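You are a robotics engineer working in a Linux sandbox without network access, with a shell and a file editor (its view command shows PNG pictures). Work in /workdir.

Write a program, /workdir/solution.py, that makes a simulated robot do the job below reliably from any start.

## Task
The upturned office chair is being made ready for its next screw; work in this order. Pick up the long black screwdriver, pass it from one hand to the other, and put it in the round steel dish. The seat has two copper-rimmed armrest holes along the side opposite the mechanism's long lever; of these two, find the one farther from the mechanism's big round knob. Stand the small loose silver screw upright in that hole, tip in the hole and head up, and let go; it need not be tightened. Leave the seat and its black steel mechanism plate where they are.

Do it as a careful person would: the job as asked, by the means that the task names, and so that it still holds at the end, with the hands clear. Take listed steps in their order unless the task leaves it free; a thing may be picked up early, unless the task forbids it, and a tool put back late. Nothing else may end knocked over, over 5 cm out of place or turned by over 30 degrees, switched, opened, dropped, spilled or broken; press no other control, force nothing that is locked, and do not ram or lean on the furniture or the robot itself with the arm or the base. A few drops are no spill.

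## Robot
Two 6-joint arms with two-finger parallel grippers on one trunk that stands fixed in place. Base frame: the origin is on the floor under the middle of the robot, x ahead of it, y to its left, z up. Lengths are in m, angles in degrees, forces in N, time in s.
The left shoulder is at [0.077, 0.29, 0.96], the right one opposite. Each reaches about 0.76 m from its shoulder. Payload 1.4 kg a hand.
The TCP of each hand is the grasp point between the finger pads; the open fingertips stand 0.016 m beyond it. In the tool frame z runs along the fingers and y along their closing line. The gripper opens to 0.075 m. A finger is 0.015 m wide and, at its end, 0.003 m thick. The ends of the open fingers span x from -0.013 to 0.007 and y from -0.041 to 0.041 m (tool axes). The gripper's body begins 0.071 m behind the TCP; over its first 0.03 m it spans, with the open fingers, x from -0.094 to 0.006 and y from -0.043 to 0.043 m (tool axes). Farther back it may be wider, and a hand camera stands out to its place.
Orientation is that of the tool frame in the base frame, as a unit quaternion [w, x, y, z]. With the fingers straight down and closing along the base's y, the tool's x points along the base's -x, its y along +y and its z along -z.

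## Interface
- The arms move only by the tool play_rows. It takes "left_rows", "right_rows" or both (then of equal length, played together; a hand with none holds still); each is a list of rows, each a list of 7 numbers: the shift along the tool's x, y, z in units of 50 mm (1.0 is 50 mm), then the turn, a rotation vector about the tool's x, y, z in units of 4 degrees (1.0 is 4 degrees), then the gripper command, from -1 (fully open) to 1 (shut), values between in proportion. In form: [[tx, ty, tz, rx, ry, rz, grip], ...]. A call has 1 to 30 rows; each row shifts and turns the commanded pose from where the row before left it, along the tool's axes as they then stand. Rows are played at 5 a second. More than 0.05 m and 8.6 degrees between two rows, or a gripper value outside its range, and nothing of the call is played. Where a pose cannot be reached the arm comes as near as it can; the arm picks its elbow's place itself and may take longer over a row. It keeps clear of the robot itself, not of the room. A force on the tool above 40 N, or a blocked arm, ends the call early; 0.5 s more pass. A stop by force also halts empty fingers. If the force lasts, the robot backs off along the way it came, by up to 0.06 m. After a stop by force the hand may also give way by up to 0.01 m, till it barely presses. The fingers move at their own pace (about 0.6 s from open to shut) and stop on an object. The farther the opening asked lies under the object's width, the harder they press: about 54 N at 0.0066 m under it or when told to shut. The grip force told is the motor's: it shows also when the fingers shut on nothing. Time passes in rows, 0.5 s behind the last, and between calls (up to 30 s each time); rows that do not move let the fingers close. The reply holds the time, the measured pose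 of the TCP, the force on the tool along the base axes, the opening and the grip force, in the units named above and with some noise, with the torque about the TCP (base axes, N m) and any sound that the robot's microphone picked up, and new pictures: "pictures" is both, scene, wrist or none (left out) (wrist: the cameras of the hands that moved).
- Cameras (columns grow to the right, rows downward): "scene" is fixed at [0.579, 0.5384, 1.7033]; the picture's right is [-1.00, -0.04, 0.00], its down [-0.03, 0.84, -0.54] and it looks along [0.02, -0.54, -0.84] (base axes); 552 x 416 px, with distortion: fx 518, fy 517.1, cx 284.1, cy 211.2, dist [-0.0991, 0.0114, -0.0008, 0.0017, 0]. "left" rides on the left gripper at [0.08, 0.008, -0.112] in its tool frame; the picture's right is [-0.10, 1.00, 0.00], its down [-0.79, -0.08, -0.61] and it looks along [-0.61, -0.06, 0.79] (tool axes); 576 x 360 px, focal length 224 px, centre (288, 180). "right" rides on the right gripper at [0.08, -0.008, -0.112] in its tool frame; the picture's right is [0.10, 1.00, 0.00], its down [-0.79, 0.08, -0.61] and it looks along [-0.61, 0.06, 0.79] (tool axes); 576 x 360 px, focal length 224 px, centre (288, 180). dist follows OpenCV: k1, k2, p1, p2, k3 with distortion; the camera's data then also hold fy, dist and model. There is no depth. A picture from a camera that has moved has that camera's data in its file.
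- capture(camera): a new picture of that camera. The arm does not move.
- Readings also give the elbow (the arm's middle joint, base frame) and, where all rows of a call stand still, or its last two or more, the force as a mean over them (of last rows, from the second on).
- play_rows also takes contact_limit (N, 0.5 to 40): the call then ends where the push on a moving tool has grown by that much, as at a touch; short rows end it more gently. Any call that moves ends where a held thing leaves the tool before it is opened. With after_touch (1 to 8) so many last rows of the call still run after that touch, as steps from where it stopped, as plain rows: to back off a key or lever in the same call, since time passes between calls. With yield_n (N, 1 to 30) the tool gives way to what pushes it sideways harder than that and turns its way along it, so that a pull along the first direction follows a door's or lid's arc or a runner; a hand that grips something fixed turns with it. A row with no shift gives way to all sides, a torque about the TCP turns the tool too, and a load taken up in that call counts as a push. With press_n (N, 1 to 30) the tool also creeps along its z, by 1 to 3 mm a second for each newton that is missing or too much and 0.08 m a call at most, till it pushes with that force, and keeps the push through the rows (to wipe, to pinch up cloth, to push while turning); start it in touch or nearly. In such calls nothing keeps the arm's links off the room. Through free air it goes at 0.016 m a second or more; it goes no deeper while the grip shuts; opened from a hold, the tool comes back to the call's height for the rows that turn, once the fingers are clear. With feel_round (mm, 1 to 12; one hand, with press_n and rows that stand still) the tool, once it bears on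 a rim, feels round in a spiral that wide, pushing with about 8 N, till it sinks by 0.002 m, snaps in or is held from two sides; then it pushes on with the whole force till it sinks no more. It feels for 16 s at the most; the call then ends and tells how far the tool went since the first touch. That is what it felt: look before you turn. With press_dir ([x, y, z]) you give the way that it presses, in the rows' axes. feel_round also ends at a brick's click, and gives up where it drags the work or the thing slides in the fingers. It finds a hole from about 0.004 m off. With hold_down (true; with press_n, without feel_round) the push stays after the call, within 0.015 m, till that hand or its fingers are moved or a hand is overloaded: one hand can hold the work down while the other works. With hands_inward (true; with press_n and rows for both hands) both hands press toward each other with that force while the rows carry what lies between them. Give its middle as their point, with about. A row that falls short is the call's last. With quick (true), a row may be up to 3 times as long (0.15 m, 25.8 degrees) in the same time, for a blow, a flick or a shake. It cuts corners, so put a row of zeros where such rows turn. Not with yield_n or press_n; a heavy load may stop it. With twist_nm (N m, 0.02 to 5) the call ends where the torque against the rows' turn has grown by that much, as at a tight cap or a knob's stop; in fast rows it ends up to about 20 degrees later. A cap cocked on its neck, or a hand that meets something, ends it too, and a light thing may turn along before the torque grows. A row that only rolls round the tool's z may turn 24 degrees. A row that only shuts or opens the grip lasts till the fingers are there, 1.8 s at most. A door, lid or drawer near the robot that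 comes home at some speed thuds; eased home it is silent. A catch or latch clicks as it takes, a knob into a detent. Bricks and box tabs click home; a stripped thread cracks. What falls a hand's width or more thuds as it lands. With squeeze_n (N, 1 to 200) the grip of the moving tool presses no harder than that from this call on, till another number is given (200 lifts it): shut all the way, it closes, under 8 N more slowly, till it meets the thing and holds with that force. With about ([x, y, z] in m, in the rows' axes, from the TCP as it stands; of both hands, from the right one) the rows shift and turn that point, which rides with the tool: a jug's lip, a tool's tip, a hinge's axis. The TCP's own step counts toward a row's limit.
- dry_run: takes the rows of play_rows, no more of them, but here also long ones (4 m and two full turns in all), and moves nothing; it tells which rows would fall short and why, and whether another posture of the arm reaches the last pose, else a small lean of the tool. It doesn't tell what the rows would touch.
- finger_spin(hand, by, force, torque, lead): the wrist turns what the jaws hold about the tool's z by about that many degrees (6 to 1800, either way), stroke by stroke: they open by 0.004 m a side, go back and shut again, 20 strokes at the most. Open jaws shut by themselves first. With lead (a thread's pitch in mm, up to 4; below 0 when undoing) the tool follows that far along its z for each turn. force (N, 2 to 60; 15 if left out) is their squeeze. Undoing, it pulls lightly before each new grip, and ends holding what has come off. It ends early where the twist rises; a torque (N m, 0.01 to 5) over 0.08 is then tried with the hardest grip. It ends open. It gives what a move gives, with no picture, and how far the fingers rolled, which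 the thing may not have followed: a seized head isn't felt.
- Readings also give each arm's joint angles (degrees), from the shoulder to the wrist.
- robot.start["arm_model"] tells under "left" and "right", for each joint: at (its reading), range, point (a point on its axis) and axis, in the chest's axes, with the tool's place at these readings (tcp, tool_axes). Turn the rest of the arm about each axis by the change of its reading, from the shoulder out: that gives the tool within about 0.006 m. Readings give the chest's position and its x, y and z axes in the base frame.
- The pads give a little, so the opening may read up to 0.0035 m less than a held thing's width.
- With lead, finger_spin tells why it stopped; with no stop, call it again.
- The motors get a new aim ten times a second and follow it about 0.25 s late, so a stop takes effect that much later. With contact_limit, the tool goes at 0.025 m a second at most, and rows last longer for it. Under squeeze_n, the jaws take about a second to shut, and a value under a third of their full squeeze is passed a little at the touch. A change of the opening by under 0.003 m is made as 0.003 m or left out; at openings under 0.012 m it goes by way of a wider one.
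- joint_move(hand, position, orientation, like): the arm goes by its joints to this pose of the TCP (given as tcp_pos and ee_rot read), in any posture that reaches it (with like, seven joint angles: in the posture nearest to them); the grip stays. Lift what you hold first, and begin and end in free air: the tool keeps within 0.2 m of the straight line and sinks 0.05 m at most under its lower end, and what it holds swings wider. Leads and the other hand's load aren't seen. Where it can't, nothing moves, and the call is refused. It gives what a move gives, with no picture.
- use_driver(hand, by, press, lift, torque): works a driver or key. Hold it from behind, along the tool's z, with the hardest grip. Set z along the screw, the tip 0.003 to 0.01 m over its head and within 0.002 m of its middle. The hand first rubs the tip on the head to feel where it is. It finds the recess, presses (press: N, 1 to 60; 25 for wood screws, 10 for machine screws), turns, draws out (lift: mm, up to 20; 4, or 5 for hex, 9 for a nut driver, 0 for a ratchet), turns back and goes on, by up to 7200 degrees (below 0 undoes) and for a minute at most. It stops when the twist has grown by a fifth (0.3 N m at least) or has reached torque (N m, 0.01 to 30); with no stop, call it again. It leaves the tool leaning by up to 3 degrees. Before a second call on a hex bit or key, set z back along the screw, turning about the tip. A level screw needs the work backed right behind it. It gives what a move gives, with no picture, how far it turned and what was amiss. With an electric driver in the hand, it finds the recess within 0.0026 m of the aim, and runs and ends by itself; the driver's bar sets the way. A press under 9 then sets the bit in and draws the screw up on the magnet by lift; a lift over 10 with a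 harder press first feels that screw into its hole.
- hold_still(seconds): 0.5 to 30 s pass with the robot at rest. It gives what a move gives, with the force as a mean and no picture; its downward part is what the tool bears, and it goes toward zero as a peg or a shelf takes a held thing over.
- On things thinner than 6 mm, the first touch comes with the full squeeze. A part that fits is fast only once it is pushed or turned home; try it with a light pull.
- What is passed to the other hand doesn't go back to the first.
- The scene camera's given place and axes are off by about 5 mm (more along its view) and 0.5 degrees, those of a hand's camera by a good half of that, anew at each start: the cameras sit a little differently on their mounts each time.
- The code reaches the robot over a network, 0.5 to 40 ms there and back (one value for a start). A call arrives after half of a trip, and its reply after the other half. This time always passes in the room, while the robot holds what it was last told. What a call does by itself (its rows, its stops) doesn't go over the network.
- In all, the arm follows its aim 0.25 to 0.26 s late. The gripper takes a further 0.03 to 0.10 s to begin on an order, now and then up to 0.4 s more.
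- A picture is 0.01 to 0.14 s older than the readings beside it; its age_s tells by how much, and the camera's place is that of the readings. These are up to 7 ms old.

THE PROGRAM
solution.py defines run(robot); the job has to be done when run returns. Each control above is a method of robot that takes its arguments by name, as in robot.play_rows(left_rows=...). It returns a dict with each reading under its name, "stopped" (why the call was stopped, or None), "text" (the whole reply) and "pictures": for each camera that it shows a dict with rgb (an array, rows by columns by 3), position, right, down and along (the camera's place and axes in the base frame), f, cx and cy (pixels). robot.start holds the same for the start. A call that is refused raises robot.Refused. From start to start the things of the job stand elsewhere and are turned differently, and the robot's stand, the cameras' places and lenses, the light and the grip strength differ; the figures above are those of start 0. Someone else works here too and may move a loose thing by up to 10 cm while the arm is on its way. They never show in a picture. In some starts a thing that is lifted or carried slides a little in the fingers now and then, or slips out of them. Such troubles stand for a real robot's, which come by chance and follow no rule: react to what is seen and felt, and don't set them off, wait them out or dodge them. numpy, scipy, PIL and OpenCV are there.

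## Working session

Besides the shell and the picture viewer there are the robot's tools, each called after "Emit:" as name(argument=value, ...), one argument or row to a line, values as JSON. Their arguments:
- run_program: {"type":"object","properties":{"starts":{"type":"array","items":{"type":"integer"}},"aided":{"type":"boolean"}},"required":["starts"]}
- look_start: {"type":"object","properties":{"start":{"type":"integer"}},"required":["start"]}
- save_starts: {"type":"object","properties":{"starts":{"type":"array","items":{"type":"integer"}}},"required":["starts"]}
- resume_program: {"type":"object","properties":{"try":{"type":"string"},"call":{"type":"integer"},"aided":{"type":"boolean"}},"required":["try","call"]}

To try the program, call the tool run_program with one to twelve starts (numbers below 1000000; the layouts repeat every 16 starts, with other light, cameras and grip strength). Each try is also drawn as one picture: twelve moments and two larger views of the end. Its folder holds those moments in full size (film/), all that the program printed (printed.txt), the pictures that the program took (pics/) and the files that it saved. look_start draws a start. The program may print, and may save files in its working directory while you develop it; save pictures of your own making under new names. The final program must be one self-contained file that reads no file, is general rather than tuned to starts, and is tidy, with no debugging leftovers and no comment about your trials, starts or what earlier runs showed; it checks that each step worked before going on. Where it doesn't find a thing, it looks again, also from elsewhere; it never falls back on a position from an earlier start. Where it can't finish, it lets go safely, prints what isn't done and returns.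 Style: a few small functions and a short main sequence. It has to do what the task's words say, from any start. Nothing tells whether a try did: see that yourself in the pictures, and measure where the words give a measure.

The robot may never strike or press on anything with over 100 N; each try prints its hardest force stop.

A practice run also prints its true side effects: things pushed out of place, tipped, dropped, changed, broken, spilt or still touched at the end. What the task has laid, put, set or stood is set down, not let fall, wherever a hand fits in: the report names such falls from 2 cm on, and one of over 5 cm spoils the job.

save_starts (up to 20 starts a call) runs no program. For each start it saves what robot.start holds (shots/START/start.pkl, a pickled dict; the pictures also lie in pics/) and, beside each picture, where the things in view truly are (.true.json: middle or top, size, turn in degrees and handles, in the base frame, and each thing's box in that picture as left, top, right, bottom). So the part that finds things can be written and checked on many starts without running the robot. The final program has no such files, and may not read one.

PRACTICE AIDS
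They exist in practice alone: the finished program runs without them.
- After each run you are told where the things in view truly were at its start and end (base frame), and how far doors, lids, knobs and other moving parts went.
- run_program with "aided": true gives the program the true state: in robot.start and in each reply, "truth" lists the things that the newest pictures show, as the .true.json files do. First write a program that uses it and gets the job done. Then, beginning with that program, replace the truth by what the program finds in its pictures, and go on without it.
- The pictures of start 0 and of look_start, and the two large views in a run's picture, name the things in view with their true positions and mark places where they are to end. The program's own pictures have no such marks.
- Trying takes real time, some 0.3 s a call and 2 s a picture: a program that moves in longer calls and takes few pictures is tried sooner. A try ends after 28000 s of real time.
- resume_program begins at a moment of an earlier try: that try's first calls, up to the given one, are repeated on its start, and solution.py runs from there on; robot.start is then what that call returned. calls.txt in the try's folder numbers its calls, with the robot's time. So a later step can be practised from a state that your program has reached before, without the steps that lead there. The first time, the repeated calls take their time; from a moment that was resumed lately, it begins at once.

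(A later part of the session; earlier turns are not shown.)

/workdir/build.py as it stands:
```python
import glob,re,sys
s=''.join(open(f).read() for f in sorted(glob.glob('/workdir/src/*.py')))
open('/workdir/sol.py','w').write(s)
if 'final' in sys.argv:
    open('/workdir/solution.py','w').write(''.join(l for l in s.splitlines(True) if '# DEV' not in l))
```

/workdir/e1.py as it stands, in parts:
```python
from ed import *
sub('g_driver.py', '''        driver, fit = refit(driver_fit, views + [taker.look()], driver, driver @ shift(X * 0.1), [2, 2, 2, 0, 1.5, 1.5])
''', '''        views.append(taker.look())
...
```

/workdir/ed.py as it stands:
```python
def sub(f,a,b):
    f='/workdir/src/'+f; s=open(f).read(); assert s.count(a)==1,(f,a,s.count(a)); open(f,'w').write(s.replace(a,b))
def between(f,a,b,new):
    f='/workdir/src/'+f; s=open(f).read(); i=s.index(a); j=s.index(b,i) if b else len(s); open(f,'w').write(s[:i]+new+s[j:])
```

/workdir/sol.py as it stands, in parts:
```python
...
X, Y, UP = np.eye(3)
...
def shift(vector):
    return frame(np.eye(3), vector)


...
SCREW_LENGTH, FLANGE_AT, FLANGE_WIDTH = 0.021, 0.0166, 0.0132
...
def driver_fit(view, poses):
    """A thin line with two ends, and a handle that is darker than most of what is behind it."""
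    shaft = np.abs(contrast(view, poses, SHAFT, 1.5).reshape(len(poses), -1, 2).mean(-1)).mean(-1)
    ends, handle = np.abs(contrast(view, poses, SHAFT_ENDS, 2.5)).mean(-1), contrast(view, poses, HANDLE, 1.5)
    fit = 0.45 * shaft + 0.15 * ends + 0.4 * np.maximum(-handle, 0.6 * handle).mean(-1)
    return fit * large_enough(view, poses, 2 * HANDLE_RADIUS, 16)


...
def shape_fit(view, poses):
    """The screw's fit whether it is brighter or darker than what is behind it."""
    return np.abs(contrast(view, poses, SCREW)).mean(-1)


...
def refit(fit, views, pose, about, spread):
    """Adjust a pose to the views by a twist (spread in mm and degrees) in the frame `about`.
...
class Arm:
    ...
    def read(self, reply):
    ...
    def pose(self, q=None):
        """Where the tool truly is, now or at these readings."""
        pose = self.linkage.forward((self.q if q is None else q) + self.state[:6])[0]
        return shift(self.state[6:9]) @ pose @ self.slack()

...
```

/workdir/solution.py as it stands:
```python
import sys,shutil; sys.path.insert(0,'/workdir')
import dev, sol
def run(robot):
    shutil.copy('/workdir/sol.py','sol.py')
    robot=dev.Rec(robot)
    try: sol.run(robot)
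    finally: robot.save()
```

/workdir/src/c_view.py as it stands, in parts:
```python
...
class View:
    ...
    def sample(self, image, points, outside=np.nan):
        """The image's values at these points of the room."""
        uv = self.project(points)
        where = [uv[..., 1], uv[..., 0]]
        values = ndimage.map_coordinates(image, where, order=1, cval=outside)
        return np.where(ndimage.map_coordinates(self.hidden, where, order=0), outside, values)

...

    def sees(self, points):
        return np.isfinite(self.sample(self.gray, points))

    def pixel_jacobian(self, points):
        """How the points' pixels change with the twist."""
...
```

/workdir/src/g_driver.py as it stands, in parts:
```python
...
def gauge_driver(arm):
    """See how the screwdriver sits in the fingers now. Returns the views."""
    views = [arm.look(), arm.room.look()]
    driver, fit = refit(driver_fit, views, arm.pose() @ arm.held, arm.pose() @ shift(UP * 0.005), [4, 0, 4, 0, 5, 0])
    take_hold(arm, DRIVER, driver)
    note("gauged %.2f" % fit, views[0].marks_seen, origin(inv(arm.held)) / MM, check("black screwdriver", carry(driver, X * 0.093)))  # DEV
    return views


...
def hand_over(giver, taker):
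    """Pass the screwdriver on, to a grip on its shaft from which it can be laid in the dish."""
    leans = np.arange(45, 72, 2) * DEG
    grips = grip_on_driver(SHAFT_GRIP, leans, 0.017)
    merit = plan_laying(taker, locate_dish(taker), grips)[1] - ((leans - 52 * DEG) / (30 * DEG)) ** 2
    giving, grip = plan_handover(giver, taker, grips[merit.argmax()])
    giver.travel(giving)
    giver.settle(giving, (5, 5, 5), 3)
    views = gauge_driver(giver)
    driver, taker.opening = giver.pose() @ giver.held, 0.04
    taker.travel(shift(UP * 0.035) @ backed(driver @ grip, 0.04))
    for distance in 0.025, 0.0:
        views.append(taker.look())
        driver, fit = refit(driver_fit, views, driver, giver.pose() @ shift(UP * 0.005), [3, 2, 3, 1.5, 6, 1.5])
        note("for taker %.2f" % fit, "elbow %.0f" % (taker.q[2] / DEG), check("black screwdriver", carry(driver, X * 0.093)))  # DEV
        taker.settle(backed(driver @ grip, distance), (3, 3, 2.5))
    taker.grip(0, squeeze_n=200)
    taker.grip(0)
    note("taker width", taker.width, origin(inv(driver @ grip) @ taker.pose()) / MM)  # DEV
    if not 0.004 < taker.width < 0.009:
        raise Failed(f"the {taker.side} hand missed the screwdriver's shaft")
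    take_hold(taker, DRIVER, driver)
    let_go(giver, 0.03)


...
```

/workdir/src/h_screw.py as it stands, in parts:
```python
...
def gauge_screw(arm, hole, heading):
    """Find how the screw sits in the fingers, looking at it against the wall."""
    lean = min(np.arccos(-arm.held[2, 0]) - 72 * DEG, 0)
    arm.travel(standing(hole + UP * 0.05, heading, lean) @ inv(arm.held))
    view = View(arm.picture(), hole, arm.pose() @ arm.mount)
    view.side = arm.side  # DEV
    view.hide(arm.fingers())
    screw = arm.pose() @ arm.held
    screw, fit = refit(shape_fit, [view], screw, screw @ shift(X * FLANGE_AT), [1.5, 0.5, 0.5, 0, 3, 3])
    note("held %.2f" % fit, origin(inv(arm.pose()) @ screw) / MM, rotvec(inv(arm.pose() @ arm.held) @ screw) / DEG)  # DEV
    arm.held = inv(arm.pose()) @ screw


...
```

```bash
cd /workdir && python3 trouble.py 039; python3 margins.py 039; cat runs/039_start229/notes.txt
```

```text
039_start227 105 taps [1] missed 0
039_start228 107 taps [1] missed 0
039_start229 151 taps [10] missed 0 68-69 screw by [-1 -1 38] tilt 1 69-70 screw by [ -54 -125   11] tilt 10 71-72 screw by [  0  -1 -22] tilt 1 73-74 screw by [  1  -1 -14] tilt 1 75-76 screw by [-4 -2 -8] tilt 1 79-80 screw by [  0   0 -11] tilt 1 119-120 screw by [ 0  0 -9] tilt 1
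039_start230 125 taps [2] missed 0 | [0] right TIGHT [-15.3  -7.5   0.5   8.5  15.   14.9  15.2  16.1  18.1 | [13] right TIGHT [ 75.2  71.1  64.2  60.2  57.3  55.6  55.3  56.4  58. | [25] right TIGHT [ 17.4  15.4  11.5  10.6  -5.1   0.6  10.5  34.7  49.
039_start231 106 taps [1] missed 0 | [0] right TIGHT [-19.6 -13.1  -6.4   1.2  10.2  19.9  30.2  37.9  37.2
039_start232 106 taps [1] missed 0
039_start233 175 taps [5] missed 0 | [28] FAILED the screwdriver slipped out of the right hand
mount         n 14 med  0.96  low 0.91(039:230) 0.92(039:227) 0.94(039:228) 0.94(039:232)
dish          n 21 med  0.77  low 0.63(039:232) 0.68(039:229) 0.72(039:228) 0.73(039:231)
driver        n  8 med  0.61  low 0.45(039:228) 0.58(039:231) 0.59(039:229) 0.61(039:227)
refit_driver  n 16 med  0.72  low 0.59(039:229) 0.60(039:229) 0.66(039:232) 0.67(039:232)
gauged        n  7 med  0.60  low 0.47(039:232) 0.48(039:228) 0.48(039:231) 0.60(039:229)
taker         n 14 med  0.68  low 0.60(039:232) 0.62(039:231) 0.67(039:228) 0.68(039:227)
below         n  7 med  1.33  low 1.25(039:230) 1.28(039:232) 1.30(039:229) 1.33(039:231)
laid          n  7 med  0.45  low 0.41(039:229) 0.42(039:227) 0.42(039:230) 0.45(039:228)
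screw         n 14 med  0.98  low 0.64(039:230) 0.89(039:227) 0.91(039:231) 0.93(039:229)
screwgap      n 14 med  1.06  low 0.41(039:233) 0.42(039:230) 0.93(039:227) 0.94(039:229)
plan          n  7 med -0.38  low -1.50(039:227) -0.48(039:232) -0.47(039:231) -0.38(039:230)
refit_screw   n 14 med  0.94  low 0.72(039:229) 0.87(039:227) 0.89(039:229) 0.92(039:232)
held          n  7 med  0.62  low 0.57(039:232) 0.59(039:228) 0.62(039:227) 0.62(039:229)
-lean         n  7 med -1.90  low -8.70(039:233) -2.00(039:227) -2.00(039:230) -1.90(039:229)
-truelean     n  7 med -0.00  low -0.00(039:227) -0.00(039:228) -0.00(039:229) -0.00(039:230)
-seenlean     n  7 med -0.00  low -0.00(039:227) -0.00(039:228) -0.00(039:229) -0.00(039:230)
[2] right mount [-3.8 -2.4 -0.7] [0.98, 0.97]
[4] left mount [-1.8 -0.5 -2.2] [0.98, 0.96]
[5] dish 0.77 0 err [5.  4.3 0. ] tilt 1
[13] standing 0.92 err [-0.1 -0.3  0.3] tilt 0
[13] driver 0.59 [0.91, 0.89, 0.59] err [-1.3  0.3 -0.2] tilt 5
[13] pick spin -32 lean 5 merit -1.36
[15] refit 0.60 err [-0.1  0.4 -0.2] tilt 5
[17] refit 0.59 err [-0.2 -1.8 -0.2] tilt 5
[22] gripped 0.0331 off [1.  3.6 1.9] elbow 54
[24] in hand [53.7  0.  -8.3]
[25] dish 0.77 0 err [ 2.1 -2.4  0. ] tilt 1
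[25] handover [-0.157, 0.145, 0.06] [130.  -0. -58.   0.] [-0.]
[29] gauged 0.60 24 [ 52.5   0.  -12.9] err [ 0.1  0.7 -0.5] tilt 24
[31] for taker 0.68 elbow 67 err [ 0.7  1.  -0.9] tilt 25
[33] for taker 0.68 elbow 67 err [-0.4  0.8 -0.5] tilt 25
[36] taker width 0.0049 [ 1.8 -1.6  1.6]
[41] dish 0.68 0 err [5.2 4.2 0. ] tilt 1
[45] below 1.30 0 err [0.2 1.4 0. ] tilt 1 err [-0.3  1.8 -1.1] tilt 26
[52] laid 0.41
[59] standing 0.99 err [-0.7 -0.3  0.3] tilt 0
[59] screw -2.19 0.99 0.05 [72, 51] err [-0.7 -0.3  0.3] tilt 0
[59] stands 0 lean 0 [ 56.3 128.9   0. ]
[59] plan right merit [-1.0, -0.34] tilt 62
[61] refit 0.89 11 err [-0.8 -2.3  0.3] tilt 0
[63] refit 0.72 14 err [-0.3 -1.9  0.8] tilt 0
[67] gripped 0.0118 off [ 0.6  0.2 -0.9] elbow 62
[71] held 0.62 [12.7  0.2 17.5] [-0.  -0.1 -0.7]
[73] over 25 err [-2.7 -0.8 -0.5] tilt 1
[75] over 15 err [-1.7 -1.1 -0.5] tilt 1
[80] rim -1.5
[140] in [ 0.4 -0.3 -1.4] [-0.3 -0.3 -1.4] [-1.6 -0.4 -1.7] [ 0.8  0.2 -1.5] [ 2.2 -0.  -1.4] [-0.7  1.4 -1.4] [ 1.7 -1.1 -1.2] [ 1.3 -0.4 -2.3] [-0.5 -0.8 -1.5] [-2.6  0.1 -6. ] [-3.3 -0.4 -6.2]
[140] lean 1.9 err [-2.  -1.3 -1.9] tilt 0
[150] standing -0.22 err [-1.6  0.9  4.3] tilt 0
[150] screw 0.93 -0.22 -0.35 [49, 75] err [ 1.1  0.  -0.2] tilt 0
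[150] stands 0 lean 0 [ 0.4  0.  -4.5]
```

```bash
cd /workdir && python3 build.py final && wc -l solution.py && (python3 -m pyflakes solution.py 2>&1 || true) && awk 'length>120{print FILENAME":"FNR": "length}' solution.py; python3 - <<'EOF'
import ast,collections
src=open('/workdir/solution.py').read()
t=ast.parse(src)
names=collections.Counter()
for n in ast.walk(t):
    if isinstance(n,ast.Name) and isinstance(n.ctx,ast.Load): names[n.id]+=1
    if isinstance(n,ast.Attribute) and isinstance(n.ctx,ast.Load): names[n.attr]+=1
for n in ast.walk(t):
    if isinstance(n,(ast.FunctionDef,ast.ClassDef)) and not names[n.name]: print('unused def',n.name)
for n in t.body:
    if isinstance(n,ast.Assign):
        for m in ast.walk(n):
            if isinstance(m,ast.Name) and isinstance(m.ctx,ast.Store) and not names[m.id]: print('unused const',m.id)
for f in ast.walk(t):
    if isinstance(f,ast.FunctionDef):
        st={m.id for m in ast.walk(f) if isinstance(m,ast.Name) and isinstance(m.ctx,ast.Store)}|{a.arg for a in f.args.args}
        ld={m.id for m in ast.walk(f) if isinstance(m,ast.Name) and isinstance(m.ctx,ast.Load)}
        u=st-ld-{'_','self'}
        if u: print('unused in',f.name,u)
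        if f.end_lineno-f.lineno>24: print('long',f.name,f.end_lineno-f.lineno)
for n in ast.walk(t):
    if isinstance(n,ast.Attribute) and isinstance(n.ctx,ast.Store) and not names[n.attr]: print('unused attr',n.attr)
EOF
```

```text
1396 solution.py
python3.13: No module named pyflakes
unused def run
unused def __init__
unused def __init__
unused def sees
unused def __init__
unused def __init__
unused def __init__
long match 27
long register 26
long find_chair 28
unused in gauge_driver {'fit'}
unused in hand_over {'fit'}
unused in gauge_screw {'fit'}
```

```bash
cd /workdir && cat > e2.py <<'EOF'
from ed import *
sub('c_view.py', '''    def sees(self, points):
        return np.isfinite(self.sample(self.gray, points))

''', '')
sub('g_driver.py', '''    driver, fit = refit(driver_fit, views, arm.pose() @ arm.held, arm.pose() @ shift(UP * 0.005), [4, 0, 4, 0, 5, 0])
''', '''    driver = refit(driver_fit, views, arm.pose() @ arm.held, arm.pose() @ shift(UP * 0.005), [4, 0, 4, 0, 5, 0])[0]
    fit = np.mean([driver_fit(v, driver[None])[0] for v in views])  # DEV
''')
sub('g_driver.py', '''        driver, fit = refit(driver_fit, views, driver, giver.pose() @ shift(UP * 0.005), [3, 2, 3, 1.5, 6, 1.5])
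''', '''        driver = refit(driver_fit, views, driver, giver.pose() @ shift(UP * 0.005), [3, 2, 3, 1.5, 6, 1.5])[0]
        fit = np.mean([driver_fit(v, driver[None])[0] for v in views])  # DEV
''')
sub('h_screw.py', '''    screw, fit = refit(shape_fit, [view], screw, screw @ shift(X * FLANGE_AT), [1.5, 0.5, 0.5, 0, 3, 3])
''', '''    screw = refit(shape_fit, [view], screw, screw @ shift(X * FLANGE_AT), [1.5, 0.5, 0.5, 0, 3, 3])[0]
    fit = shape_fit(view, screw[None])[0]  # DEV
''')
EOF
PYTHONPATH=/workdir python3 e2.py; grep -n "sees" src/*.py dev.py; python3 build.py final; sed -n 1,60p dev.py; grep -n "DEV\|note(\|check(\|trace\b" solution.py
```

```text
import pickle, numpy as np
np.set_printoptions(precision=1,suppress=True,linewidth=220)
class Rec:
    """logging proxy"""
    def __init__(s,robot): s._r=robot; s.start=robot.start; s.Refused=robot.Refused; s.log=[('start',{},robot.start)]; s.notes=[]; s.views=[]
    def __getattr__(s,n):
        f=getattr(s._r,n)
        def call(**k):
            o=f(**k); s.log.append((n,k,o)); s.last=o
            if o.get('stopped'): print('STOP call',len(s.log)-1,n,o['stopped'])
            return o
        return call
    def hook(s,room): hook(s,room)
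    def save(s): pickle.dump((s.log,s.notes),open('log.pkl','wb'))
import sol
def true(robot,chair,name):
    for n,k,o in robot.log[::-1]:
        T={t['name']:t for t in o.get('truth') or []}
        if name in T:
            c=np.array([t for t in robot.start['truth'] if t['name']=='chair seat'][0]['centre']); c[2]=sol.SEAT_Z
            return sol.carry(chair.pose,np.array(T[name]['centre'])-c),T[name].get('tilt')

def hook(robot,room):
    def check(name,place,now=False):
        for n,k,o in robot.log[::-1]:
            if o.get('pictures') or now:
                T={t['name']:t for t in o.get('truth') or []}
                if name not in T: return '(no truth)'
                c=np.array([t for t in robot.start['truth'] if t['name']=='chair seat'][0]['centre']); c[2]=sol.SEAT_Z
                return 'err %s tilt %s'%((place-sol.carry(room.chair.pose,np.array(T[name]['centre'])-c))*1000,T[name].get('tilt'))
    sol.check=check
    sol.note=lambda *w: print('[%d]'%(len(robot.log)-1),*w,file=open('notes.txt','a'))
    import cv2,os
    os.makedirs('fits',exist_ok=True)
    def edges(view,pose,samples):
        s,radius,way=samples.T[...,None]; axis=pose[:3,0]; middle=sol.origin(pose)+s*axis; sight=middle-view.pos
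        side=sol.unit(np.cross(axis,sight)); normal=np.cross(sol.unit(sight),side)*np.cos(way)+side*np.sin(way)
        return view.project(middle+radius*sol.unit(normal-(normal*axis).sum(-1,keepdims=True)*axis))
    count=[0]
    def draw(fit,views,pose,prior=None):
        if pose is None: return
        S={'driver_fit':np.r_[sol.HANDLE,sol.SHAFT],'dish_fit':sol.DISH_RIM,'head_fit':sol.HEAD}.get(fit.__name__,sol.SCREW)
        for v in views:
            e=edges(v,pose,S); h,w=v.gray.shape; ec=np.clip(e,0,[w,h]); c=(ec.min(0)+ec.max(0))/2; half=int(max(np.ptp(ec,axis=0).max()/2+12,28))
            k=340/(2*half+1); im=cv2.resize(cv2.getRectSubPix((255*(v.rgb/255)**0.65).astype(np.uint8),(2*half+1,)*2,tuple(map(float,c))),(340,340),interpolation=cv2.INTER_CUBIC)
            for P,col in ([(edges(v,prior,S),(0,120,255))] if prior is not None else [])+[(e,(255,0,0))]:
                for p in P: cv2.circle(im,tuple(np.int32(np.clip((p-c+half+.5)*k,-999,999))),1 if col[0]==0 else 2,col,-1)
            if hasattr(v,'side'): im=im[::-1,::-1].copy()
            cv2.putText(im,'%d %s %.2f'%(len(robot.log)-1,getattr(v,'side','scene'),fit(v,pose[None])[0]),(3,14),0,0.5,(255,255,0))
            cv2.imwrite('fits/%02d.png'%count[0],im[:,:,::-1]); count[0]+=1
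    def wrap(name):
        f=getattr(sol,name)
        def g(fit,views,*a,**k):
            r=f(fit,views,*a,**k); draw(fit,views,r[0],a[0] if name=='refit' else None); return r
        setattr(sol,name,g)
    for n in ('refit','find_lying','find_standing'): wrap(n)
    survey=sol.survey
    def truth(name):
        try: return true(robot,room.chair,name)
        except Exception: return None
304:        reach = min(3.5 * np.sqrt(np.trace(slopes[i] @ spread @ slopes[i].T)) + 3, 70)
```

Emit:
run_program(
  starts=[234,235,236,237,238,239,241,242,243,244,245,246],
  aided=false,
)

```text
start 234: the program ran to its end; ended at 238 s after 122 calls; force stops 0; side effects: none; picture: runs/040_start234/film.png
truly, at the start (base frame, m): black screwdriver middle [0.651, -0.18, 0.831], turned -84.0 degrees; screw dish middle [0.654, 0.133, 0.772], turned -7.0 degrees; loose screw middle [0.595, -0.182, 0.83], turned -50.0 degrees; chair seat middle [0.793, -0.23, 0.788], turned -90.0 degrees; chair mechanism middle [0.786, -0.219, 0.84], turned -90.0 degrees; castor socket middle [0.447, -0.119, 1.229], turned to 0.0 degrees (shut 0.0, open 360.0)
truly, at the end (base frame, m): black screwdriver middle [0.616, 0.14, 0.792], turned -16.0 degrees; screw dish middle [0.654, 0.132, 0.772], turned -7.0 degrees; loose screw middle [0.599, -0.132, 0.826], turned -48.0 degrees; chair seat middle [0.793, -0.23, 0.788], turned -90.0 degrees; chair mechanism middle [0.786, -0.219, 0.84], turned -90.0 degrees; leverless-side knob-end plate screw middle [0.711, -0.324, 0.824], turned 90.0 degrees; castor socket middle [0.591, -0.502, 1.229], turned to 0.0 degrees (shut 0.0, open 360.0); tilt tension knob middle [0.783, -0.297, 0.912], turned to 720.0 degrees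 (shut 0.0, open 1800.0); tilt housing middle [0.785, -0.238, 0.877], turned to -0.0 degrees (shut 0.0, open 12.0); cream curtain cloth middle [0.813, 0.5, 0.751], its own corners [[0.55, 0.7, 0.714], [0.544, 0.329, 0.744], [1.069, 0.34, 0.751], [1.093, 0.704, 0.75]], 99% lying open; leatherette sheet middle [0.803, 0.324, 0.75], its own corners [[0.532, 0.5, 0.738], [0.579, 0.132, 0.751], [1.06, 0.142, 0.75], [1.08, 0.52, 0.75]], 100% lying open; castor socket middle [0.447, -0.119, 1.229], turned to 0.0 degrees (shut 0.0, open 360.0); leverless-side knobless-end plate screw middle [0.711, -0.114, 0.824], turned 90.0 degrees
truly, parts that move: castor socket turns from 0 (shut) to 360 (open) degrees: 0 at the start, 0 to 0 on the way, 0 at the end; castor socket turns from 0 (shut) to 360 (open) degrees: 0 at the start, 0 to 0 on the way, 0 at the end; castor socket turns from 0 (shut) to 360 (open) degrees: 0 at the start, 0 to 0 on the way, 0 at the end; tilt tension knob turns from 0 (shut) to 1800 (open) degrees: 720 at the start, 720 to 720 on the way, 720 at the end; tilt housing turns from 0 (shut) to 12 (open) degrees: -0 at the start, -0 to -0 on the way, -0 at the end; tilt lock slides from 0 (shut) to 12 (open) mm: 0 at the start, 0 to 0 on the way, 0 at the end; gas lift slides from 0 (shut) to 100 (open) mm: 70 at the start, 69.9 to 70 on the way, 69.9 at the end; star base turns from 0 (shut) to 360 (open) degrees: 32.1 at the start, 32.1 to 32.1 on the way, 32.1 at the end

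start 235: the program ran to its end; ended at 286 s after 155 calls; force stops 0; side effects: none; picture: runs/040_start235/film.png
truly, at the start (base frame, m): black screwdriver middle [0.601, -0.18, 0.831], turned -84.0 degrees; screw dish middle [0.66, 0.135, 0.772], turned -105.0 degrees; loose screw middle [0.695, -0.012, 0.83], turned -51.0 degrees; chair seat middle [0.743, -0.23, 0.788], turned -90.0 degrees; chair mechanism middle [0.736, -0.219, 0.84], turned -90.0 degrees; castor socket middle [0.388, -0.166, 1.229], turned to -0.0 degrees (shut 0.0, open 360.0); castor socket middle [0.583, -0.525, 1.229], turned to -0.0 degrees (shut 0.0, open 360.0)
truly, at the end (base frame, m): black screwdriver middle [0.619, 0.148, 0.792], turned -15.0 degrees; screw dish middle [0.66, 0.135, 0.772], turned -105.0 degrees; loose screw middle [0.549, -0.132, 0.826], turned -60.0 degrees; chair seat middle [0.743, -0.23, 0.788], turned -90.0 degrees; chair mechanism middle [0.736, -0.219, 0.84], turned -90.0 degrees; leverless-side knob-end plate screw middle [0.661, -0.324, 0.824], turned 90.0 degrees; castor socket middle [0.583, -0.525, 1.229], turned to -0.0 degrees (shut 0.0, open 360.0); tilt tension knob middle [0.733, -0.297, 0.912], turned to 720.0 degrees (shut 0.0, open 1800.0); tilt housing middle [0.735, -0.238, 0.877], turned to -0.0 degrees (shut 0.0, open 12.0); cream curtain cloth middle [0.763, 0.5, 0.751], its own corners [[0.501, 0.7, 0.714], [0.494, 0.329, 0.744], [1.019, 0.34, 0.751], [1.043, 0.704, 0.75]], 99% lying open; castor socket middle [0.388, -0.166, 1.229], turned to -0.0 degrees (shut 0.0, open 360.0); leatherette sheet middle [0.753, 0.324, 0.75], its own corners [[0.482, 0.5, 0.738], [0.529, 0.132, 0.751], [1.01, 0.142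, 0.75], [1.03, 0.52, 0.75]], 100% lying open; leverless-side knobless-end plate screw middle [0.661, -0.114, 0.824], turned 90.0 degrees; gas lift middle [0.733, -0.211, 1.113], slid to 0.0699 (shut 0.0, open 0.1); tilt lock middle [0.786, -0.212, 0.852], slid to 0.0 (shut 0.0, open 0.012)
truly, parts that move: castor socket turns from 0 (shut) to 360 (open) degrees: -0 at the start, -0 to -0 on the way, -0 at the end; castor socket turns from 0 (shut) to 360 (open) degrees: -0 at the start, -0 to -0 on the way, -0 at the end; tilt tension knob turns from 0 (shut) to 1800 (open) degrees: 720 at the start, 720 to 720 on the way, 720 at the end; tilt housing turns from 0 (shut) to 12 (open) degrees: -0 at the start, -0 to -0 on the way, -0 at the end; gas lift slides from 0 (shut) to 100 (open) mm: 70 at the start, 69.9 to 70 on the way, 69.9 at the end; tilt lock slides from 0 (shut) to 12 (open) mm: 0 at the start, 0 to 0 on the way, 0 at the end; star base turns from 0 (shut) to 360 (open) degrees: 40 at the start, 40 to 40 on the way, 40 at the end; castor socket turns from 0 (shut) to 360 (open) degrees: -0 at the start, -0 to -0 on the way, -0 at the end

start 236: the program ran to its end; ended at 257 s after 123 calls; force stops 0; side effects: none; picture: runs/040_start236/film.png
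truly, at the start (base frame, m): black screwdriver middle [0.601, -0.23, 0.831], turned -84.0 degrees; screw dish middle [0.657, 0.07, 0.772], turned -5.0 degrees; loose screw middle [0.666, -0.117, 0.83], turned -56.0 degrees; chair seat middle [0.743, -0.28, 0.788], turned -90.0 degrees; chair mechanism middle [0.736, -0.269, 0.84], turned -90.0 degrees; castor socket middle [0.416, -0.117, 1.229], turned to -0.0 degrees (shut 0.0, open 360.0)
truly, at the end (base frame, m): black screwdriver middle [0.617, 0.083, 0.791], turned -22.0 degrees; screw dish middle [0.657, 0.07, 0.771], turned -5.0 degrees; loose screw middle [0.55, -0.182, 0.826], turned -19.0 degrees; chair seat middle [0.743, -0.28, 0.788], turned -90.0 degrees; chair mechanism middle [0.736, -0.269, 0.84], turned -90.0 degrees; leverless-side knob-end plate screw middle [0.661, -0.374, 0.824], turned 90.0 degrees; tilt tension knob middle [0.733, -0.347, 0.912], turned to 720.0 degrees (shut 0.0, open 1800.0); tilt housing middle [0.735, -0.288, 0.877], turned to -0.0 degrees (shut 0.0, open 12.0); leverless-side knobless-end plate screw middle [0.661, -0.164, 0.824], turned 90.0 degrees; cream curtain cloth middle [0.763, 0.45, 0.751], its own corners [[0.501, 0.65, 0.714], [0.494, 0.279, 0.744], [1.019, 0.29, 0.751], [1.043, 0.654, 0.75]], 99% lying open; gas lift middle [0.733, -0.261, 1.113], slid to 0.0699 (shut 0.0, open 0.1); tilt lock middle [0.786, -0.262, 0.852], slid to 0.0 (shut 0.0, open 0.012); leatherette sheet middle [0.753, 0.274, 0.75], its own corners [[0.482, 0.45, 0.738], [0.529, 0.082, 0.751], [1.01, 0.092, 0.75], [1.03, 0.47, 0.75]], 100% lying open; star base middle [0.733, -0.261, 1.191], turned to 23.0 degrees (shut 0.0, open 360.0); castor socket middle [0.416, -0.117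, 1.229], turned to -0.0 degrees (shut 0.0, open 360.0)
truly, parts that move: castor socket turns from 0 (shut) to 360 (open) degrees: -0 at the start, -0 to -0 on the way, -0 at the end; tilt tension knob turns from 0 (shut) to 1800 (open) degrees: 720 at the start, 720 to 720 on the way, 720 at the end; tilt housing turns from 0 (shut) to 12 (open) degrees: -0 at the start, -0 to -0 on the way, -0 at the end; tilt lock slides from 0 (shut) to 12 (open) mm: 0 at the start, 0 to 0 on the way, 0 at the end; gas lift slides from 0 (shut) to 100 (open) mm: 70 at the start, 69.9 to 70 on the way, 69.9 at the end; star base turns from 0 (shut) to 360 (open) degrees: 23 at the start, 23 to 23 on the way, 23 at the end; castor socket turns from 0 (shut) to 360 (open) degrees: -0 at the start, -0 to -0 on the way, -0 at the end; castor socket turns from 0 (shut) to 360 (open) degrees: -0 at the start, -0 to -0 on the way, -0 at the end

start 237: the program ran to its end; ended at 214 s after 103 calls; force stops 0; side effects: none; picture: runs/040_start237/film.png
truly, at the start (base frame, m): black screwdriver middle [0.701, -0.08, 0.831], turned -84.0 degrees; screw dish middle [0.82, 0.237, 0.772], turned 103.0 degrees; loose screw middle [0.626, -0.073, 0.83], turned -64.0 degrees; chair seat middle [0.843, -0.13, 0.788], turned -90.0 degrees; chair mechanism middle [0.836, -0.119, 0.84], turned -90.0 degrees; castor socket middle [0.488, -0.066, 1.229], turned to -0.0 degrees (shut 0.0, open 360.0)
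truly, at the end (base frame, m): black screwdriver middle [0.785, 0.245, 0.791], turned -2.0 degrees; screw dish middle [0.82, 0.237, 0.772], turned 103.0 degrees; loose screw middle [0.649, -0.032, 0.826], turned -49.0 degrees; chair seat middle [0.843, -0.13, 0.788], turned -90.0 degrees; chair mechanism middle [0.836, -0.119, 0.84], turned -90.0 degrees; leverless-side knob-end plate screw middle [0.761, -0.224, 0.824], turned 90.0 degrees
truly, parts that move: castor socket turns from 0 (shut) to 360 (open) degrees: -0 at the start, -0 to -0 on the way, -0 at the end; tilt housing turns from 0 (shut) to 12 (open) degrees: -0 at the start, -0 to -0 on the way, -0 at the end; tilt lock slides from 0 (shut) to 12 (open) mm: 0 at the start, 0 to 0 on the way, 0 at the end; tilt tension knob turns from 0 (shut) to 1800 (open) degrees: 720 at the start, 720 to 720 on the way, 720 at the end; gas lift slides from 0 (shut) to 100 (open) mm: 70 at the start, 70 to 70 on the way, 70 at the end; castor socket turns from 0 (shut) to 360 (open) degrees: -0 at the start, -0 to -0 on the way, -0 at the end; star base turns from 0 (shut) to 360 (open) degrees: 40 at the start, 40 to 40 on the way, 40 at the end; castor socket turns from 0 (shut) to 360 (open) degrees: -0 at the start, -0 to -0 on the way, -0 at the end

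start 238: the program ran to its end; ended at 223 s after 103 calls; force stops 0; side effects: none; picture: runs/040_start238/film.png
truly, at the start (base frame, m): black screwdriver middle [0.601, -0.18, 0.831], turned -84.0 degrees; screw dish middle [0.725, 0.13, 0.772], turned -90.0 degrees; loose screw middle [0.562, -0.013, 0.83], turned -94.0 degrees; chair seat middle [0.743, -0.23, 0.788], turned -90.0 degrees; chair mechanism middle [0.736, -0.219, 0.84], turned -90.0 degrees; castor socket middle [0.388, -0.166, 1.229], turned to -0.0 degrees (shut 0.0, open 360.0); castor socket middle [0.583, -0.525, 1.229], turned to -0.0 degrees (shut 0.0, open 360.0)
truly, at the end (base frame, m): black screwdriver middle [0.685, 0.143, 0.792], turned -14.0 degrees; screw dish middle [0.725, 0.13, 0.772], turned -90.0 degrees; loose screw middle [0.549, -0.132, 0.826], turned -102.0 degrees; chair seat middle [0.743, -0.23, 0.788], turned -90.0 degrees; chair mechanism middle [0.736, -0.219, 0.84], turned -90.0 degrees; leverless-side knob-end plate screw middle [0.661, -0.324, 0.824], turned 90.0 degrees; tilt tension knob middle [0.733, -0.297, 0.912], turned to 720.0 degrees (shut 0.0, open 1800.0); castor socket middle [0.583, -0.525, 1.229], turned to -0.0 degrees (shut 0.0, open 360.0); tilt housing middle [0.735, -0.238, 0.877], turned to -0.0 degrees (shut 0.0, open 12.0); cream curtain cloth middle [0.763, 0.5, 0.751], its own corners [[0.501, 0.7, 0.714], [0.494, 0.329, 0.744], [1.019, 0.34, 0.751], [1.043, 0.704, 0.75]], 99% lying open; leatherette sheet middle [0.753, 0.324, 0.75], its own corners [[0.482, 0.5, 0.738], [0.529, 0.132, 0.751], [1.01, 0.142, 0.75], [1.03, 0.52, 0.75]], 100% lying open; castor socket middle [0.388, -0.166, 1.229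], turned to -0.0 degrees (shut 0.0, open 360.0); leverless-side knobless-end plate screw middle [0.661, -0.114, 0.824], turned 90.0 degrees; gas lift middle [0.733, -0.211, 1.113], slid to 0.07 (shut 0.0, open 0.1); tilt lock middle [0.786, -0.212, 0.852], slid to 0.0 (shut 0.0, open 0.012)
truly, parts that move: castor socket turns from 0 (shut) to 360 (open) degrees: -0 at the start, -0 to -0 on the way, -0 at the end; castor socket turns from 0 (shut) to 360 (open) degrees: -0 at the start, -0 to -0 on the way, -0 at the end; tilt tension knob turns from 0 (shut) to 1800 (open) degrees: 720 at the start, 720 to 720 on the way, 720 at the end; tilt housing turns from 0 (shut) to 12 (open) degrees: -0 at the start, -0 to -0 on the way, -0 at the end; gas lift slides from 0 (shut) to 100 (open) mm: 70 at the start, 70 to 70 on the way, 70 at the end; tilt lock slides from 0 (shut) to 12 (open) mm: 0 at the start, 0 to 0 on the way, 0 at the end; star base turns from 0 (shut) to 360 (open) degrees: 40 at the start, 40 to 40 on the way, 40 at the end; castor socket turns from 0 (shut) to 360 (open) degrees: -0 at the start, -0 to -0 on the way, -0 at the end

start 239: the program ran to its end; ended at 236 s after 115 calls; force stops 0; side effects: none; picture: runs/040_start239/film.png
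truly, at the start (base frame, m): black screwdriver middle [0.651, -0.28, 0.831], turned -84.0 degrees; screw dish middle [0.663, 0.032, 0.772], turned -93.0 degrees; loose screw middle [0.718, -0.125, 0.83], turned -124.0 degrees; chair seat middle [0.793, -0.33, 0.788], turned -90.0 degrees; chair mechanism middle [0.786, -0.319, 0.84], turned -90.0 degrees; castor socket middle [0.438, -0.266, 1.229], turned to -0.0 degrees (shut 0.0, open 360.0)
truly, at the end (base frame, m): black screwdriver middle [0.624, 0.047, 0.791], turned -24.0 degrees; screw dish middle [0.663, 0.032, 0.772], turned -93.0 degrees; loose screw middle [0.599, -0.232, 0.826], turned -128.0 degrees; chair seat middle [0.793, -0.33, 0.788], turned -90.0 degrees; chair mechanism middle [0.786, -0.319, 0.84], turned -90.0 degrees; leverless-side knob-end plate screw middle [0.711, -0.424, 0.824], turned 90.0 degrees; castor socket middle [0.438, -0.266, 1.229], turned to -0.0 degrees (shut 0.0, open 360.0); tilt tension knob middle [0.783, -0.397, 0.912], turned to 720.0 degrees (shut 0.0, open 1800.0); tilt housing middle [0.785, -0.338, 0.877], turned to -0.0 degrees (shut 0.0, open 12.0); leverless-side knobless-end plate screw middle [0.711, -0.214, 0.824], turned 90.0 degrees; cream curtain cloth middle [0.813, 0.4, 0.751], its own corners [[0.551, 0.6, 0.714], [0.544, 0.229, 0.744], [1.069, 0.24, 0.751], [1.093, 0.604, 0.75]], 99% lying open; gas lift middle [0.783, -0.311, 1.113], slid to 0.07 (shut 0.0, open 0.1); tilt lock middle [0.836, -0.312, 0.852], slid to 0.0 (shut 0.0, open 0.012)
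truly, parts that move: castor socket turns from 0 (shut) to 360 (open) degrees: -0 at the start, -0 to -0 on the way, -0 at the end; tilt tension knob turns from 0 (shut) to 1800 (open) degrees: 720 at the start, 720 to 720 on the way, 720 at the end; tilt housing turns from 0 (shut) to 12 (open) degrees: -0 at the start, -0 to -0 on the way, -0 at the end; gas lift slides from 0 (shut) to 100 (open) mm: 70 at the start, 70 to 70 on the way, 70 at the end; tilt lock slides from 0 (shut) to 12 (open) mm: 0 at the start, 0 to 0 on the way, 0 at the end; castor socket turns from 0 (shut) to 360 (open) degrees: -0 at the start, -0 to -0 on the way, -0 at the end; castor socket turns from 0 (shut) to 360 (open) degrees: -0 at the start, -0 to -0 on the way, -0 at the end; star base turns from 0 (shut) to 360 (open) degrees: 40 at the start, 40 to 40 on the way, 40 at the end

start 241: the program ran to its end; ended at 215 s after 99 calls; force stops 0; side effects: none; picture: runs/040_start241/film.png
truly, at the start (base frame, m): black screwdriver middle [0.651, -0.18, 0.831], turned -84.0 degrees; screw dish middle [0.709, 0.132, 0.772], turned 85.0 degrees; loose screw middle [0.573, -0.111, 0.83], turned 112.0 degrees; chair seat middle [0.793, -0.23, 0.788], turned -90.0 degrees; chair mechanism middle [0.786, -0.219, 0.84], turned -90.0 degrees; castor socket middle [0.438, -0.166, 1.229], turned to -0.0 degrees (shut 0.0, open 360.0)
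truly, at the end (base frame, m): black screwdriver middle [0.664, 0.143, 0.792], turned -17.0 degrees; screw dish middle [0.709, 0.132, 0.772], turned 85.0 degrees; loose screw middle [0.599, -0.132, 0.826], turned 114.0 degrees; chair seat middle [0.793, -0.23, 0.788], turned -90.0 degrees; chair mechanism middle [0.786, -0.219, 0.84], turned -90.0 degrees; leverless-side knob-end plate screw middle [0.711, -0.324, 0.824], turned 90.0 degrees; tilt tension knob middle [0.783, -0.297, 0.912], turned to 720.0 degrees (shut 0.0, open 1800.0); castor socket middle [0.438, -0.166, 1.229], turned to -0.0 degrees (shut 0.0, open 360.0); tilt housing middle [0.785, -0.238, 0.877], turned to -0.0 degrees (shut 0.0, open 12.0); cream curtain cloth middle [0.813, 0.5, 0.751], its own corners [[0.551, 0.7, 0.714], [0.544, 0.329, 0.744], [1.069, 0.34, 0.751], [1.093, 0.704, 0.75]], 99% lying open; leatherette sheet middle [0.803, 0.324, 0.75], its own corners [[0.532, 0.5, 0.738], [0.579, 0.132, 0.751], [1.06, 0.142, 0.75], [1.08, 0.52, 0.75]], 100% lying open; leverless-side knobless-end plate screw middle [0.711, -0.114, 0.824], turned 90.0 degrees
truly, parts that move: castor socket turns from 0 (shut) to 360 (open) degrees: -0 at the start, -0 to -0 on the way, -0 at the end; tilt tension knob turns from 0 (shut) to 1800 (open) degrees: 720 at the start, 720 to 720 on the way, 720 at the end; tilt housing turns from 0 (shut) to 12 (open) degrees: -0 at the start, -0 to -0 on the way, -0 at the end; gas lift slides from 0 (shut) to 100 (open) mm: 70 at the start, 70 to 70 on the way, 70 at the end; castor socket turns from 0 (shut) to 360 (open) degrees: -0 at the start, -0 to -0 on the way, -0 at the end; star base turns from 0 (shut) to 360 (open) degrees: 40 at the start,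 40 to 40 on the way, 40 at the end; castor socket turns from 0 (shut) to 360 (open) degrees: -0 at the start, -0 to -0 on the way, -0 at the end; height lever turns from 0 (shut) to 7 (open) degrees: -0 at the start, -0 to -0 on the way, -0 at the end

start 242: the program ran to its end; ended at 236 s after 112 calls; force stops 0; side effects: none; picture: runs/040_start242/film.png
truly, at the start (base frame, m): black screwdriver middle [0.651, -0.23, 0.831], turned -84.0 degrees; screw dish middle [0.726, 0.078, 0.772], turned 82.0 degrees; loose screw middle [0.679, -0.084, 0.83], turned -67.0 degrees; chair seat middle [0.793, -0.28, 0.788], turned -90.0 degrees; chair mechanism middle [0.786, -0.269, 0.84], turned -90.0 degrees; castor socket middle [0.438, -0.216, 1.229], turned to -0.0 degrees (shut 0.0, open 360.0)
truly, at the end (base frame, m): black screwdriver middle [0.692, 0.09, 0.791], turned -19.0 degrees; screw dish middle [0.727, 0.078, 0.772], turned 82.0 degrees; loose screw middle [0.599, -0.182, 0.826], turned -64.0 degrees; chair seat middle [0.793, -0.28, 0.788], turned -90.0 degrees; chair mechanism middle [0.786, -0.269, 0.84], turned -90.0 degrees; leverless-side knob-end plate screw middle [0.711, -0.374, 0.824], turned 90.0 degrees; castor socket middle [0.438, -0.216, 1.229], turned to -0.0 degrees (shut 0.0, open 360.0); tilt tension knob middle [0.783, -0.347, 0.912], turned to 720.0 degrees (shut 0.0, open 1800.0); tilt housing middle [0.785, -0.288, 0.877], turned to -0.0 degrees (shut 0.0, open 12.0); leverless-side knobless-end plate screw middle [0.711, -0.164, 0.824], turned 90.0 degrees; cream curtain cloth middle [0.813, 0.45, 0.751], its own corners [[0.55, 0.65, 0.714], [0.544, 0.279, 0.744], [1.069, 0.29, 0.751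], [1.093, 0.654, 0.75]], 99% lying open; gas lift middle [0.783, -0.261, 1.113], slid to 0.07 (shut 0.0, open 0.1)
truly, parts that move: castor socket turns from 0 (shut) to 360 (open) degrees: -0 at the start, -0 to -0 on the way, -0 at the end; tilt tension knob turns from 0 (shut) to 1800 (open) degrees: 720 at the start, 720 to 720 on the way, 720 at the end; tilt housing turns from 0 (shut) to 12 (open) degrees: -0 at the start, -0 to -0 on the way, -0 at the end; gas lift slides from 0 (shut) to 100 (open) mm: 70 at the start, 70 to 70 on the way, 70 at the end; tilt lock slides from 0 (shut) to 12 (open) mm: 0 at the start, 0 to 0 on the way, 0 at the end; castor socket turns from 0 (shut) to 360 (open) degrees: -0 at the start, -0 to -0 on the way, -0 at the end; castor socket turns from 0 (shut) to 360 (open) degrees: -0 at the start, -0 to -0 on the way, -0 at the end; star base turns from 0 (shut) to 360 (open) degrees: 40 at the start, 40 to 40 on the way, 40 at the end

start 243: the program ran to its end; ended at 213 s after 103 calls; force stops 0; side effects: none; picture: runs/040_start243/film.png
truly, at the start (base frame, m): black screwdriver middle [0.651, -0.23, 0.831], turned -84.0 degrees; screw dish middle [0.676, 0.076, 0.772], turned 8.0 degrees; loose screw middle [0.708, -0.069, 0.83], turned -165.0 degrees; chair seat middle [0.793, -0.28, 0.788], turned -90.0 degrees; chair mechanism middle [0.786, -0.269, 0.84], turned -90.0 degrees; castor socket middle [0.438, -0.216, 1.229], turned to -0.0 degrees (shut 0.0, open 360.0)
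truly, at the end (base frame, m): black screwdriver middle [0.648, 0.087, 0.79], turned -17.0 degrees; screw dish middle [0.676, 0.076, 0.772], turned 8.0 degrees; loose screw middle [0.599, -0.182, 0.826], turned -175.0 degrees; chair seat middle [0.793, -0.28, 0.788], turned -90.0 degrees; chair mechanism middle [0.786, -0.269, 0.84], turned -90.0 degrees; leverless-side knob-end plate screw middle [0.711, -0.374, 0.824], turned 90.0 degrees; tilt tension knob middle [0.783, -0.347, 0.912], turned to 720.0 degrees (shut 0.0, open 1800.0); castor socket middle [0.438, -0.216, 1.229], turned to -0.0 degrees (shut 0.0, open 360.0); tilt housing middle [0.785, -0.288, 0.877], turned to -0.0 degrees (shut 0.0, open 12.0); leverless-side knobless-end plate screw middle [0.711, -0.164, 0.824], turned 90.0 degrees; cream curtain cloth middle [0.813, 0.45, 0.751], its own corners [[0.551, 0.65, 0.714], [0.544, 0.279, 0.744], [1.069, 0.29, 0.751], [1.093, 0.654, 0.75]], 99% lying open; gas lift middle [0.783, -0.261, 1.113], slid to 0.07 (shut 0.0, open 0.1); leatherette sheet middle [0.803, 0.274, 0.75], its own corners [[0.532, 0.45, 0.738], [0.579, 0.082, 0.751], [1.06, 0.092, 0.75], [1.08, 0.47, 0.75]], 100% lying open
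truly, parts that move: castor socket turns from 0 (shut) to 360 (open) degrees: -0 at the start, -0 to -0 on the way, -0 at the end; tilt tension knob turns from 0 (shut) to 1800 (open) degrees: 720 at the start, 720 to 720 on the way, 720 at the end; tilt housing turns from 0 (shut) to 12 (open) degrees: -0 at the start, -0 to -0 on the way, -0 at the end; gas lift slides from 0 (shut) to 100 (open) mm: 70 at the start, 70 to 70 on the way, 70 at the end; castor socket turns from 0 (shut) to 360 (open) degrees: -0 at the start, -0 to -0 on the way, -0 at the end; tilt lock slides from 0 (shut) to 12 (open) mm: 0 at the start, 0 to 0 on the way, 0 at the end; castor socket turns from 0 (shut) to 360 (open) degrees: -0 at the start, -0 to -0 on the way, -0 at the end; star base turns from 0 (shut) to 360 (open) degrees: 40 at the start, 40 to 40 on the way, 40 at the end

start 244: the program ran to its end; ended at 262 s after 135 calls; force stops 0; side effects: none; picture: runs/040_start244/film.png
truly, at the start (base frame, m): black screwdriver middle [0.601, -0.08, 0.831], turned -84.0 degrees; screw dish middle [0.636, 0.219, 0.772], turned 1.0 degrees; loose screw middle [0.535, 0.015, 0.83], turned 164.0 degrees; chair seat middle [0.743, -0.13, 0.788], turned -90.0 degrees; chair mechanism middle [0.736, -0.119, 0.84], turned -90.0 degrees; leverless-side knob-end plate screw middle [0.661, -0.224, 0.824], turned 90.0 degrees; castor socket middle [0.388, -0.066, 1.229], turned to -0.0 degrees (shut 0.0, open 360.0); tilt tension knob middle [0.733, -0.197, 0.912], turned to 720.0 degrees (shut 0.0, open 1800.0); tilt housing middle [0.735, -0.138, 0.877], turned to -0.0 degrees (shut 0.0, open 12.0); leverless-side knobless-end plate screw middle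 [0.661, -0.014, 0.824], turned 90.0 degrees; tilt lock middle [0.786, -0.112, 0.852], slid to 0.0 (shut 0.0, open 0.012); castor socket middle [0.67, 0.231, 1.229], turned to -0.0 degrees (shut 0.0, open 360.0); gas lift middle [0.733, -0.111, 1.113], slid to 0.07 (shut 0.0, open 0.1)
truly, at the end (base frame, m): black screwdriver middle [0.596, 0.221, 0.791], turned -7.0 degrees; screw dish middle [0.636, 0.219, 0.772], turned 1.0 degrees; loose screw middle [0.55, -0.032, 0.826], turned 161.0 degrees; chair seat middle [0.743, -0.13, 0.788], turned -90.0 degrees; chair mechanism middle [0.736, -0.119, 0.84], turned -90.0 degrees; leverless-side knob-end plate screw middle [0.661, -0.224, 0.824], turned 90.0 degrees; leatherette sheet middle [0.753, 0.424, 0.75], its own corners [[0.482, 0.6, 0.738], [0.529, 0.232, 0.751], [1.01, 0.242, 0.75], [1.03, 0.62, 0.75]], 100% lying open; tilt tension knob middle [0.733, -0.197, 0.912], turned to 720.0 degrees (shut 0.0, open 1800.0); cream curtain cloth middle [0.763, 0.6, 0.751], its own corners [[0.501, 0.8, 0.714], [0.494, 0.429, 0.744], [1.019, 0.44, 0.751], [1.043, 0.804, 0.75]], 99% lying open; castor socket middle [0.67, 0.231, 1.229], turned to -0.0 degrees (shut 0.0, open 360.0); tilt housing middle [0.735, -0.138, 0.877], turned to -0.0 degrees (shut 0.0, open 12.0)
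truly, parts that move: castor socket turns from 0 (shut) to 360 (open) degrees: -0 at the start, -0 to -0 on the way, -0 at the end; tilt tension knob turns from 0 (shut) to 1800 (open) degrees: 720 at the start, 720 to 720 on the way, 720 at the end; tilt housing turns from 0 (shut) to 12 (open) degrees: -0 at the start, -0 to -0 on the way, -0 at the end; tilt lock slides from 0 (shut) to 12 (open) mm: 0 at the start, 0 to 0 on the way, 0 at the end; castor socket turns from 0 (shut) to 360 (open) degrees: -0 at the start, -0 to -0 on the way, -0 at the end; gas lift slides from 0 (shut) to 100 (open) mm: 70 at the start, 69.9 to 70 on the way, 69.9 at the end; castor socket turns from 0 (shut) to 360 (open) degrees: -0 at the start, -0 to -0 on the way, -0 at the end; star base turns from 0 (shut) to 360 (open) degrees: 40 at the start, 40 to 40 on the way, 40 at the end

start 245: the program ran to its end; ended at 252 s after 132 calls; force stops 0; side effects: none; picture: runs/040_start245/film.png
truly, at the start (base frame, m): black screwdriver middle [0.701, -0.18, 0.831], turned -84.0 degrees; screw dish middle [0.752, 0.136, 0.772], turned 179.0 degrees; loose screw middle [0.707, -0.003, 0.83], turned -147.0 degrees; chair seat middle [0.843, -0.23, 0.788], turned -90.0 degrees; chair mechanism middle [0.836, -0.219, 0.84], turned -90.0 degrees; castor socket middle [0.488, -0.166, 1.229], turned to -0.0 degrees (shut 0.0, open 360.0)
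truly, at the end (base frame, m): black screwdriver middle [0.717, 0.145, 0.791], turned -14.0 degrees; screw dish middle [0.753, 0.135, 0.772], turned 179.0 degrees; loose screw middle [0.649, -0.132, 0.826], turned -154.0 degrees; chair seat middle [0.843, -0.23, 0.788], turned -90.0 degrees; chair mechanism middle [0.836, -0.219, 0.84], turned -90.0 degrees; leverless-side knob-end plate screw middle [0.761, -0.324, 0.824], turned 90.0 degrees; castor socket middle [0.683, -0.525, 1.229], turned to -0.0 degrees (shut 0.0, open 360.0); castor socket middle [0.488, -0.166, 1.229], turned to -0.0 degrees (shut 0.0, open 360.0); tilt tension knob middle [0.833, -0.297, 0.912], turned to 720.0 degrees (shut 0.0, open 1800.0)
truly, parts that move: castor socket turns from 0 (shut) to 360 (open) degrees: -0 at the start, -0 to -0 on the way, -0 at the end; castor socket turns from 0 (shut) to 360 (open) degrees: -0 at the start, -0 to -0 on the way, -0 at the end; castor socket turns from 0 (shut) to 360 (open) degrees: -0 at the start, -0 to -0 on the way, -0 at the end; tilt tension knob turns from 0 (shut) to 1800 (open) degrees: 720 at the start, 720 to 720 on the way, 720 at the end; tilt housing turns from 0 (shut) to 12 (open) degrees: -0 at the start, -0 to -0 on the way, -0 at the end; tilt lock slides from 0 (shut) to 12 (open) mm: 0 at the start, 0 to 0 on the way, 0 at the end; gas lift slides from 0 (shut) to 100 (open) mm: 70 at the start, 69.9 to 70 on the way, 69.9 at the end; castor socket turns from 0 (shut) to 360 (open) degrees: -0 at the start, -0 to -0 on the way, -0 at the end

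start 246: the program ran to its end; ended at 255 s after 121 calls; force stops 0; side effects: none; picture: runs/040_start246/film.png
truly, at the start (base frame, m): black screwdriver middle [0.601, -0.28, 0.831], turned -84.0 degrees; screw dish middle [0.65, 0.02, 0.772], turned -90.0 degrees; loose screw middle [0.639, -0.135, 0.83], turned -2.0 degrees; chair seat middle [0.743, -0.33, 0.788], turned -90.0 degrees; chair mechanism middle [0.736, -0.319, 0.84], turned -90.0 degrees; leverless-side knobless-end plate screw middle [0.661, -0.214, 0.824], turned 90.0 degrees
truly, at the end (base frame, m): black screwdriver middle [0.615, 0.036, 0.791], turned -26.0 degrees; screw dish middle [0.65, 0.02, 0.771], turned -90.0 degrees; loose screw middle [0.549, -0.232, 0.826], turned 23.0 degrees; chair seat middle [0.743, -0.33, 0.788], turned -90.0 degrees; chair mechanism middle [0.736, -0.319, 0.84], turned -90.0 degrees; leverless-side knob-end plate screw middle [0.661, -0.424, 0.824], turned 90.0 degrees; tilt tension knob middle [0.733, -0.397, 0.912], turned to 720.0 degrees (shut 0.0, open 1800.0); tilt housing middle [0.735, -0.338, 0.877], turned to -0.0 degrees (shut 0.0, open 12.0); leverless-side knobless-end plate screw middle [0.661, -0.214, 0.824], turned 90.0 degrees; gas lift middle [0.733, -0.311, 1.113], slid to 0.0699 (shut 0.0, open 0.1); cream curtain cloth middle [0.763, 0.4, 0.751], its own corners [[0.501, 0.6, 0.714], [0.494, 0.229, 0.744], [1.019, 0.24, 0.751], [1.043, 0.604, 0.75]], 99% lying open; tilt lock middle [0.786, -0.312, 0.852], slid to 0.0 (shut 0.0, open 0.012); star base middle [0.733, -0.311, 1.191], turned to 40.0 degrees (shut 0.0, open 360.0); leatherette sheet middle [0.753, 0.224, 0.75], its own corners [[0.482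, 0.4, 0.738], [0.529, 0.032, 0.751], [1.01, 0.042, 0.75], [1.03, 0.42, 0.75]], 100% lying open
truly, parts that move: tilt tension knob turns from 0 (shut) to 1800 (open) degrees: 720 at the start, 720 to 720 on the way, 720 at the end; tilt housing turns from 0 (shut) to 12 (open) degrees: -0 at the start, -0 to -0 on the way, -0 at the end; gas lift slides from 0 (shut) to 100 (open) mm: 70 at the start, 69.9 to 70 on the way, 69.9 at the end; tilt lock slides from 0 (shut) to 12 (open) mm: 0 at the start, 0 to 0 on the way, 0 at the end; star base turns from 0 (shut) to 360 (open) degrees: 40 at the start, 40 to 40 on the way, 40 at the end; castor socket turns from 0 (shut) to 360 (open) degrees: -0 at the start, -0 to -0 on the way, -0 at the end; height lever turns from 0 (shut) to 7 (open) degrees: -0 at the start, -0 to -0 on the way, -0 at the end
```

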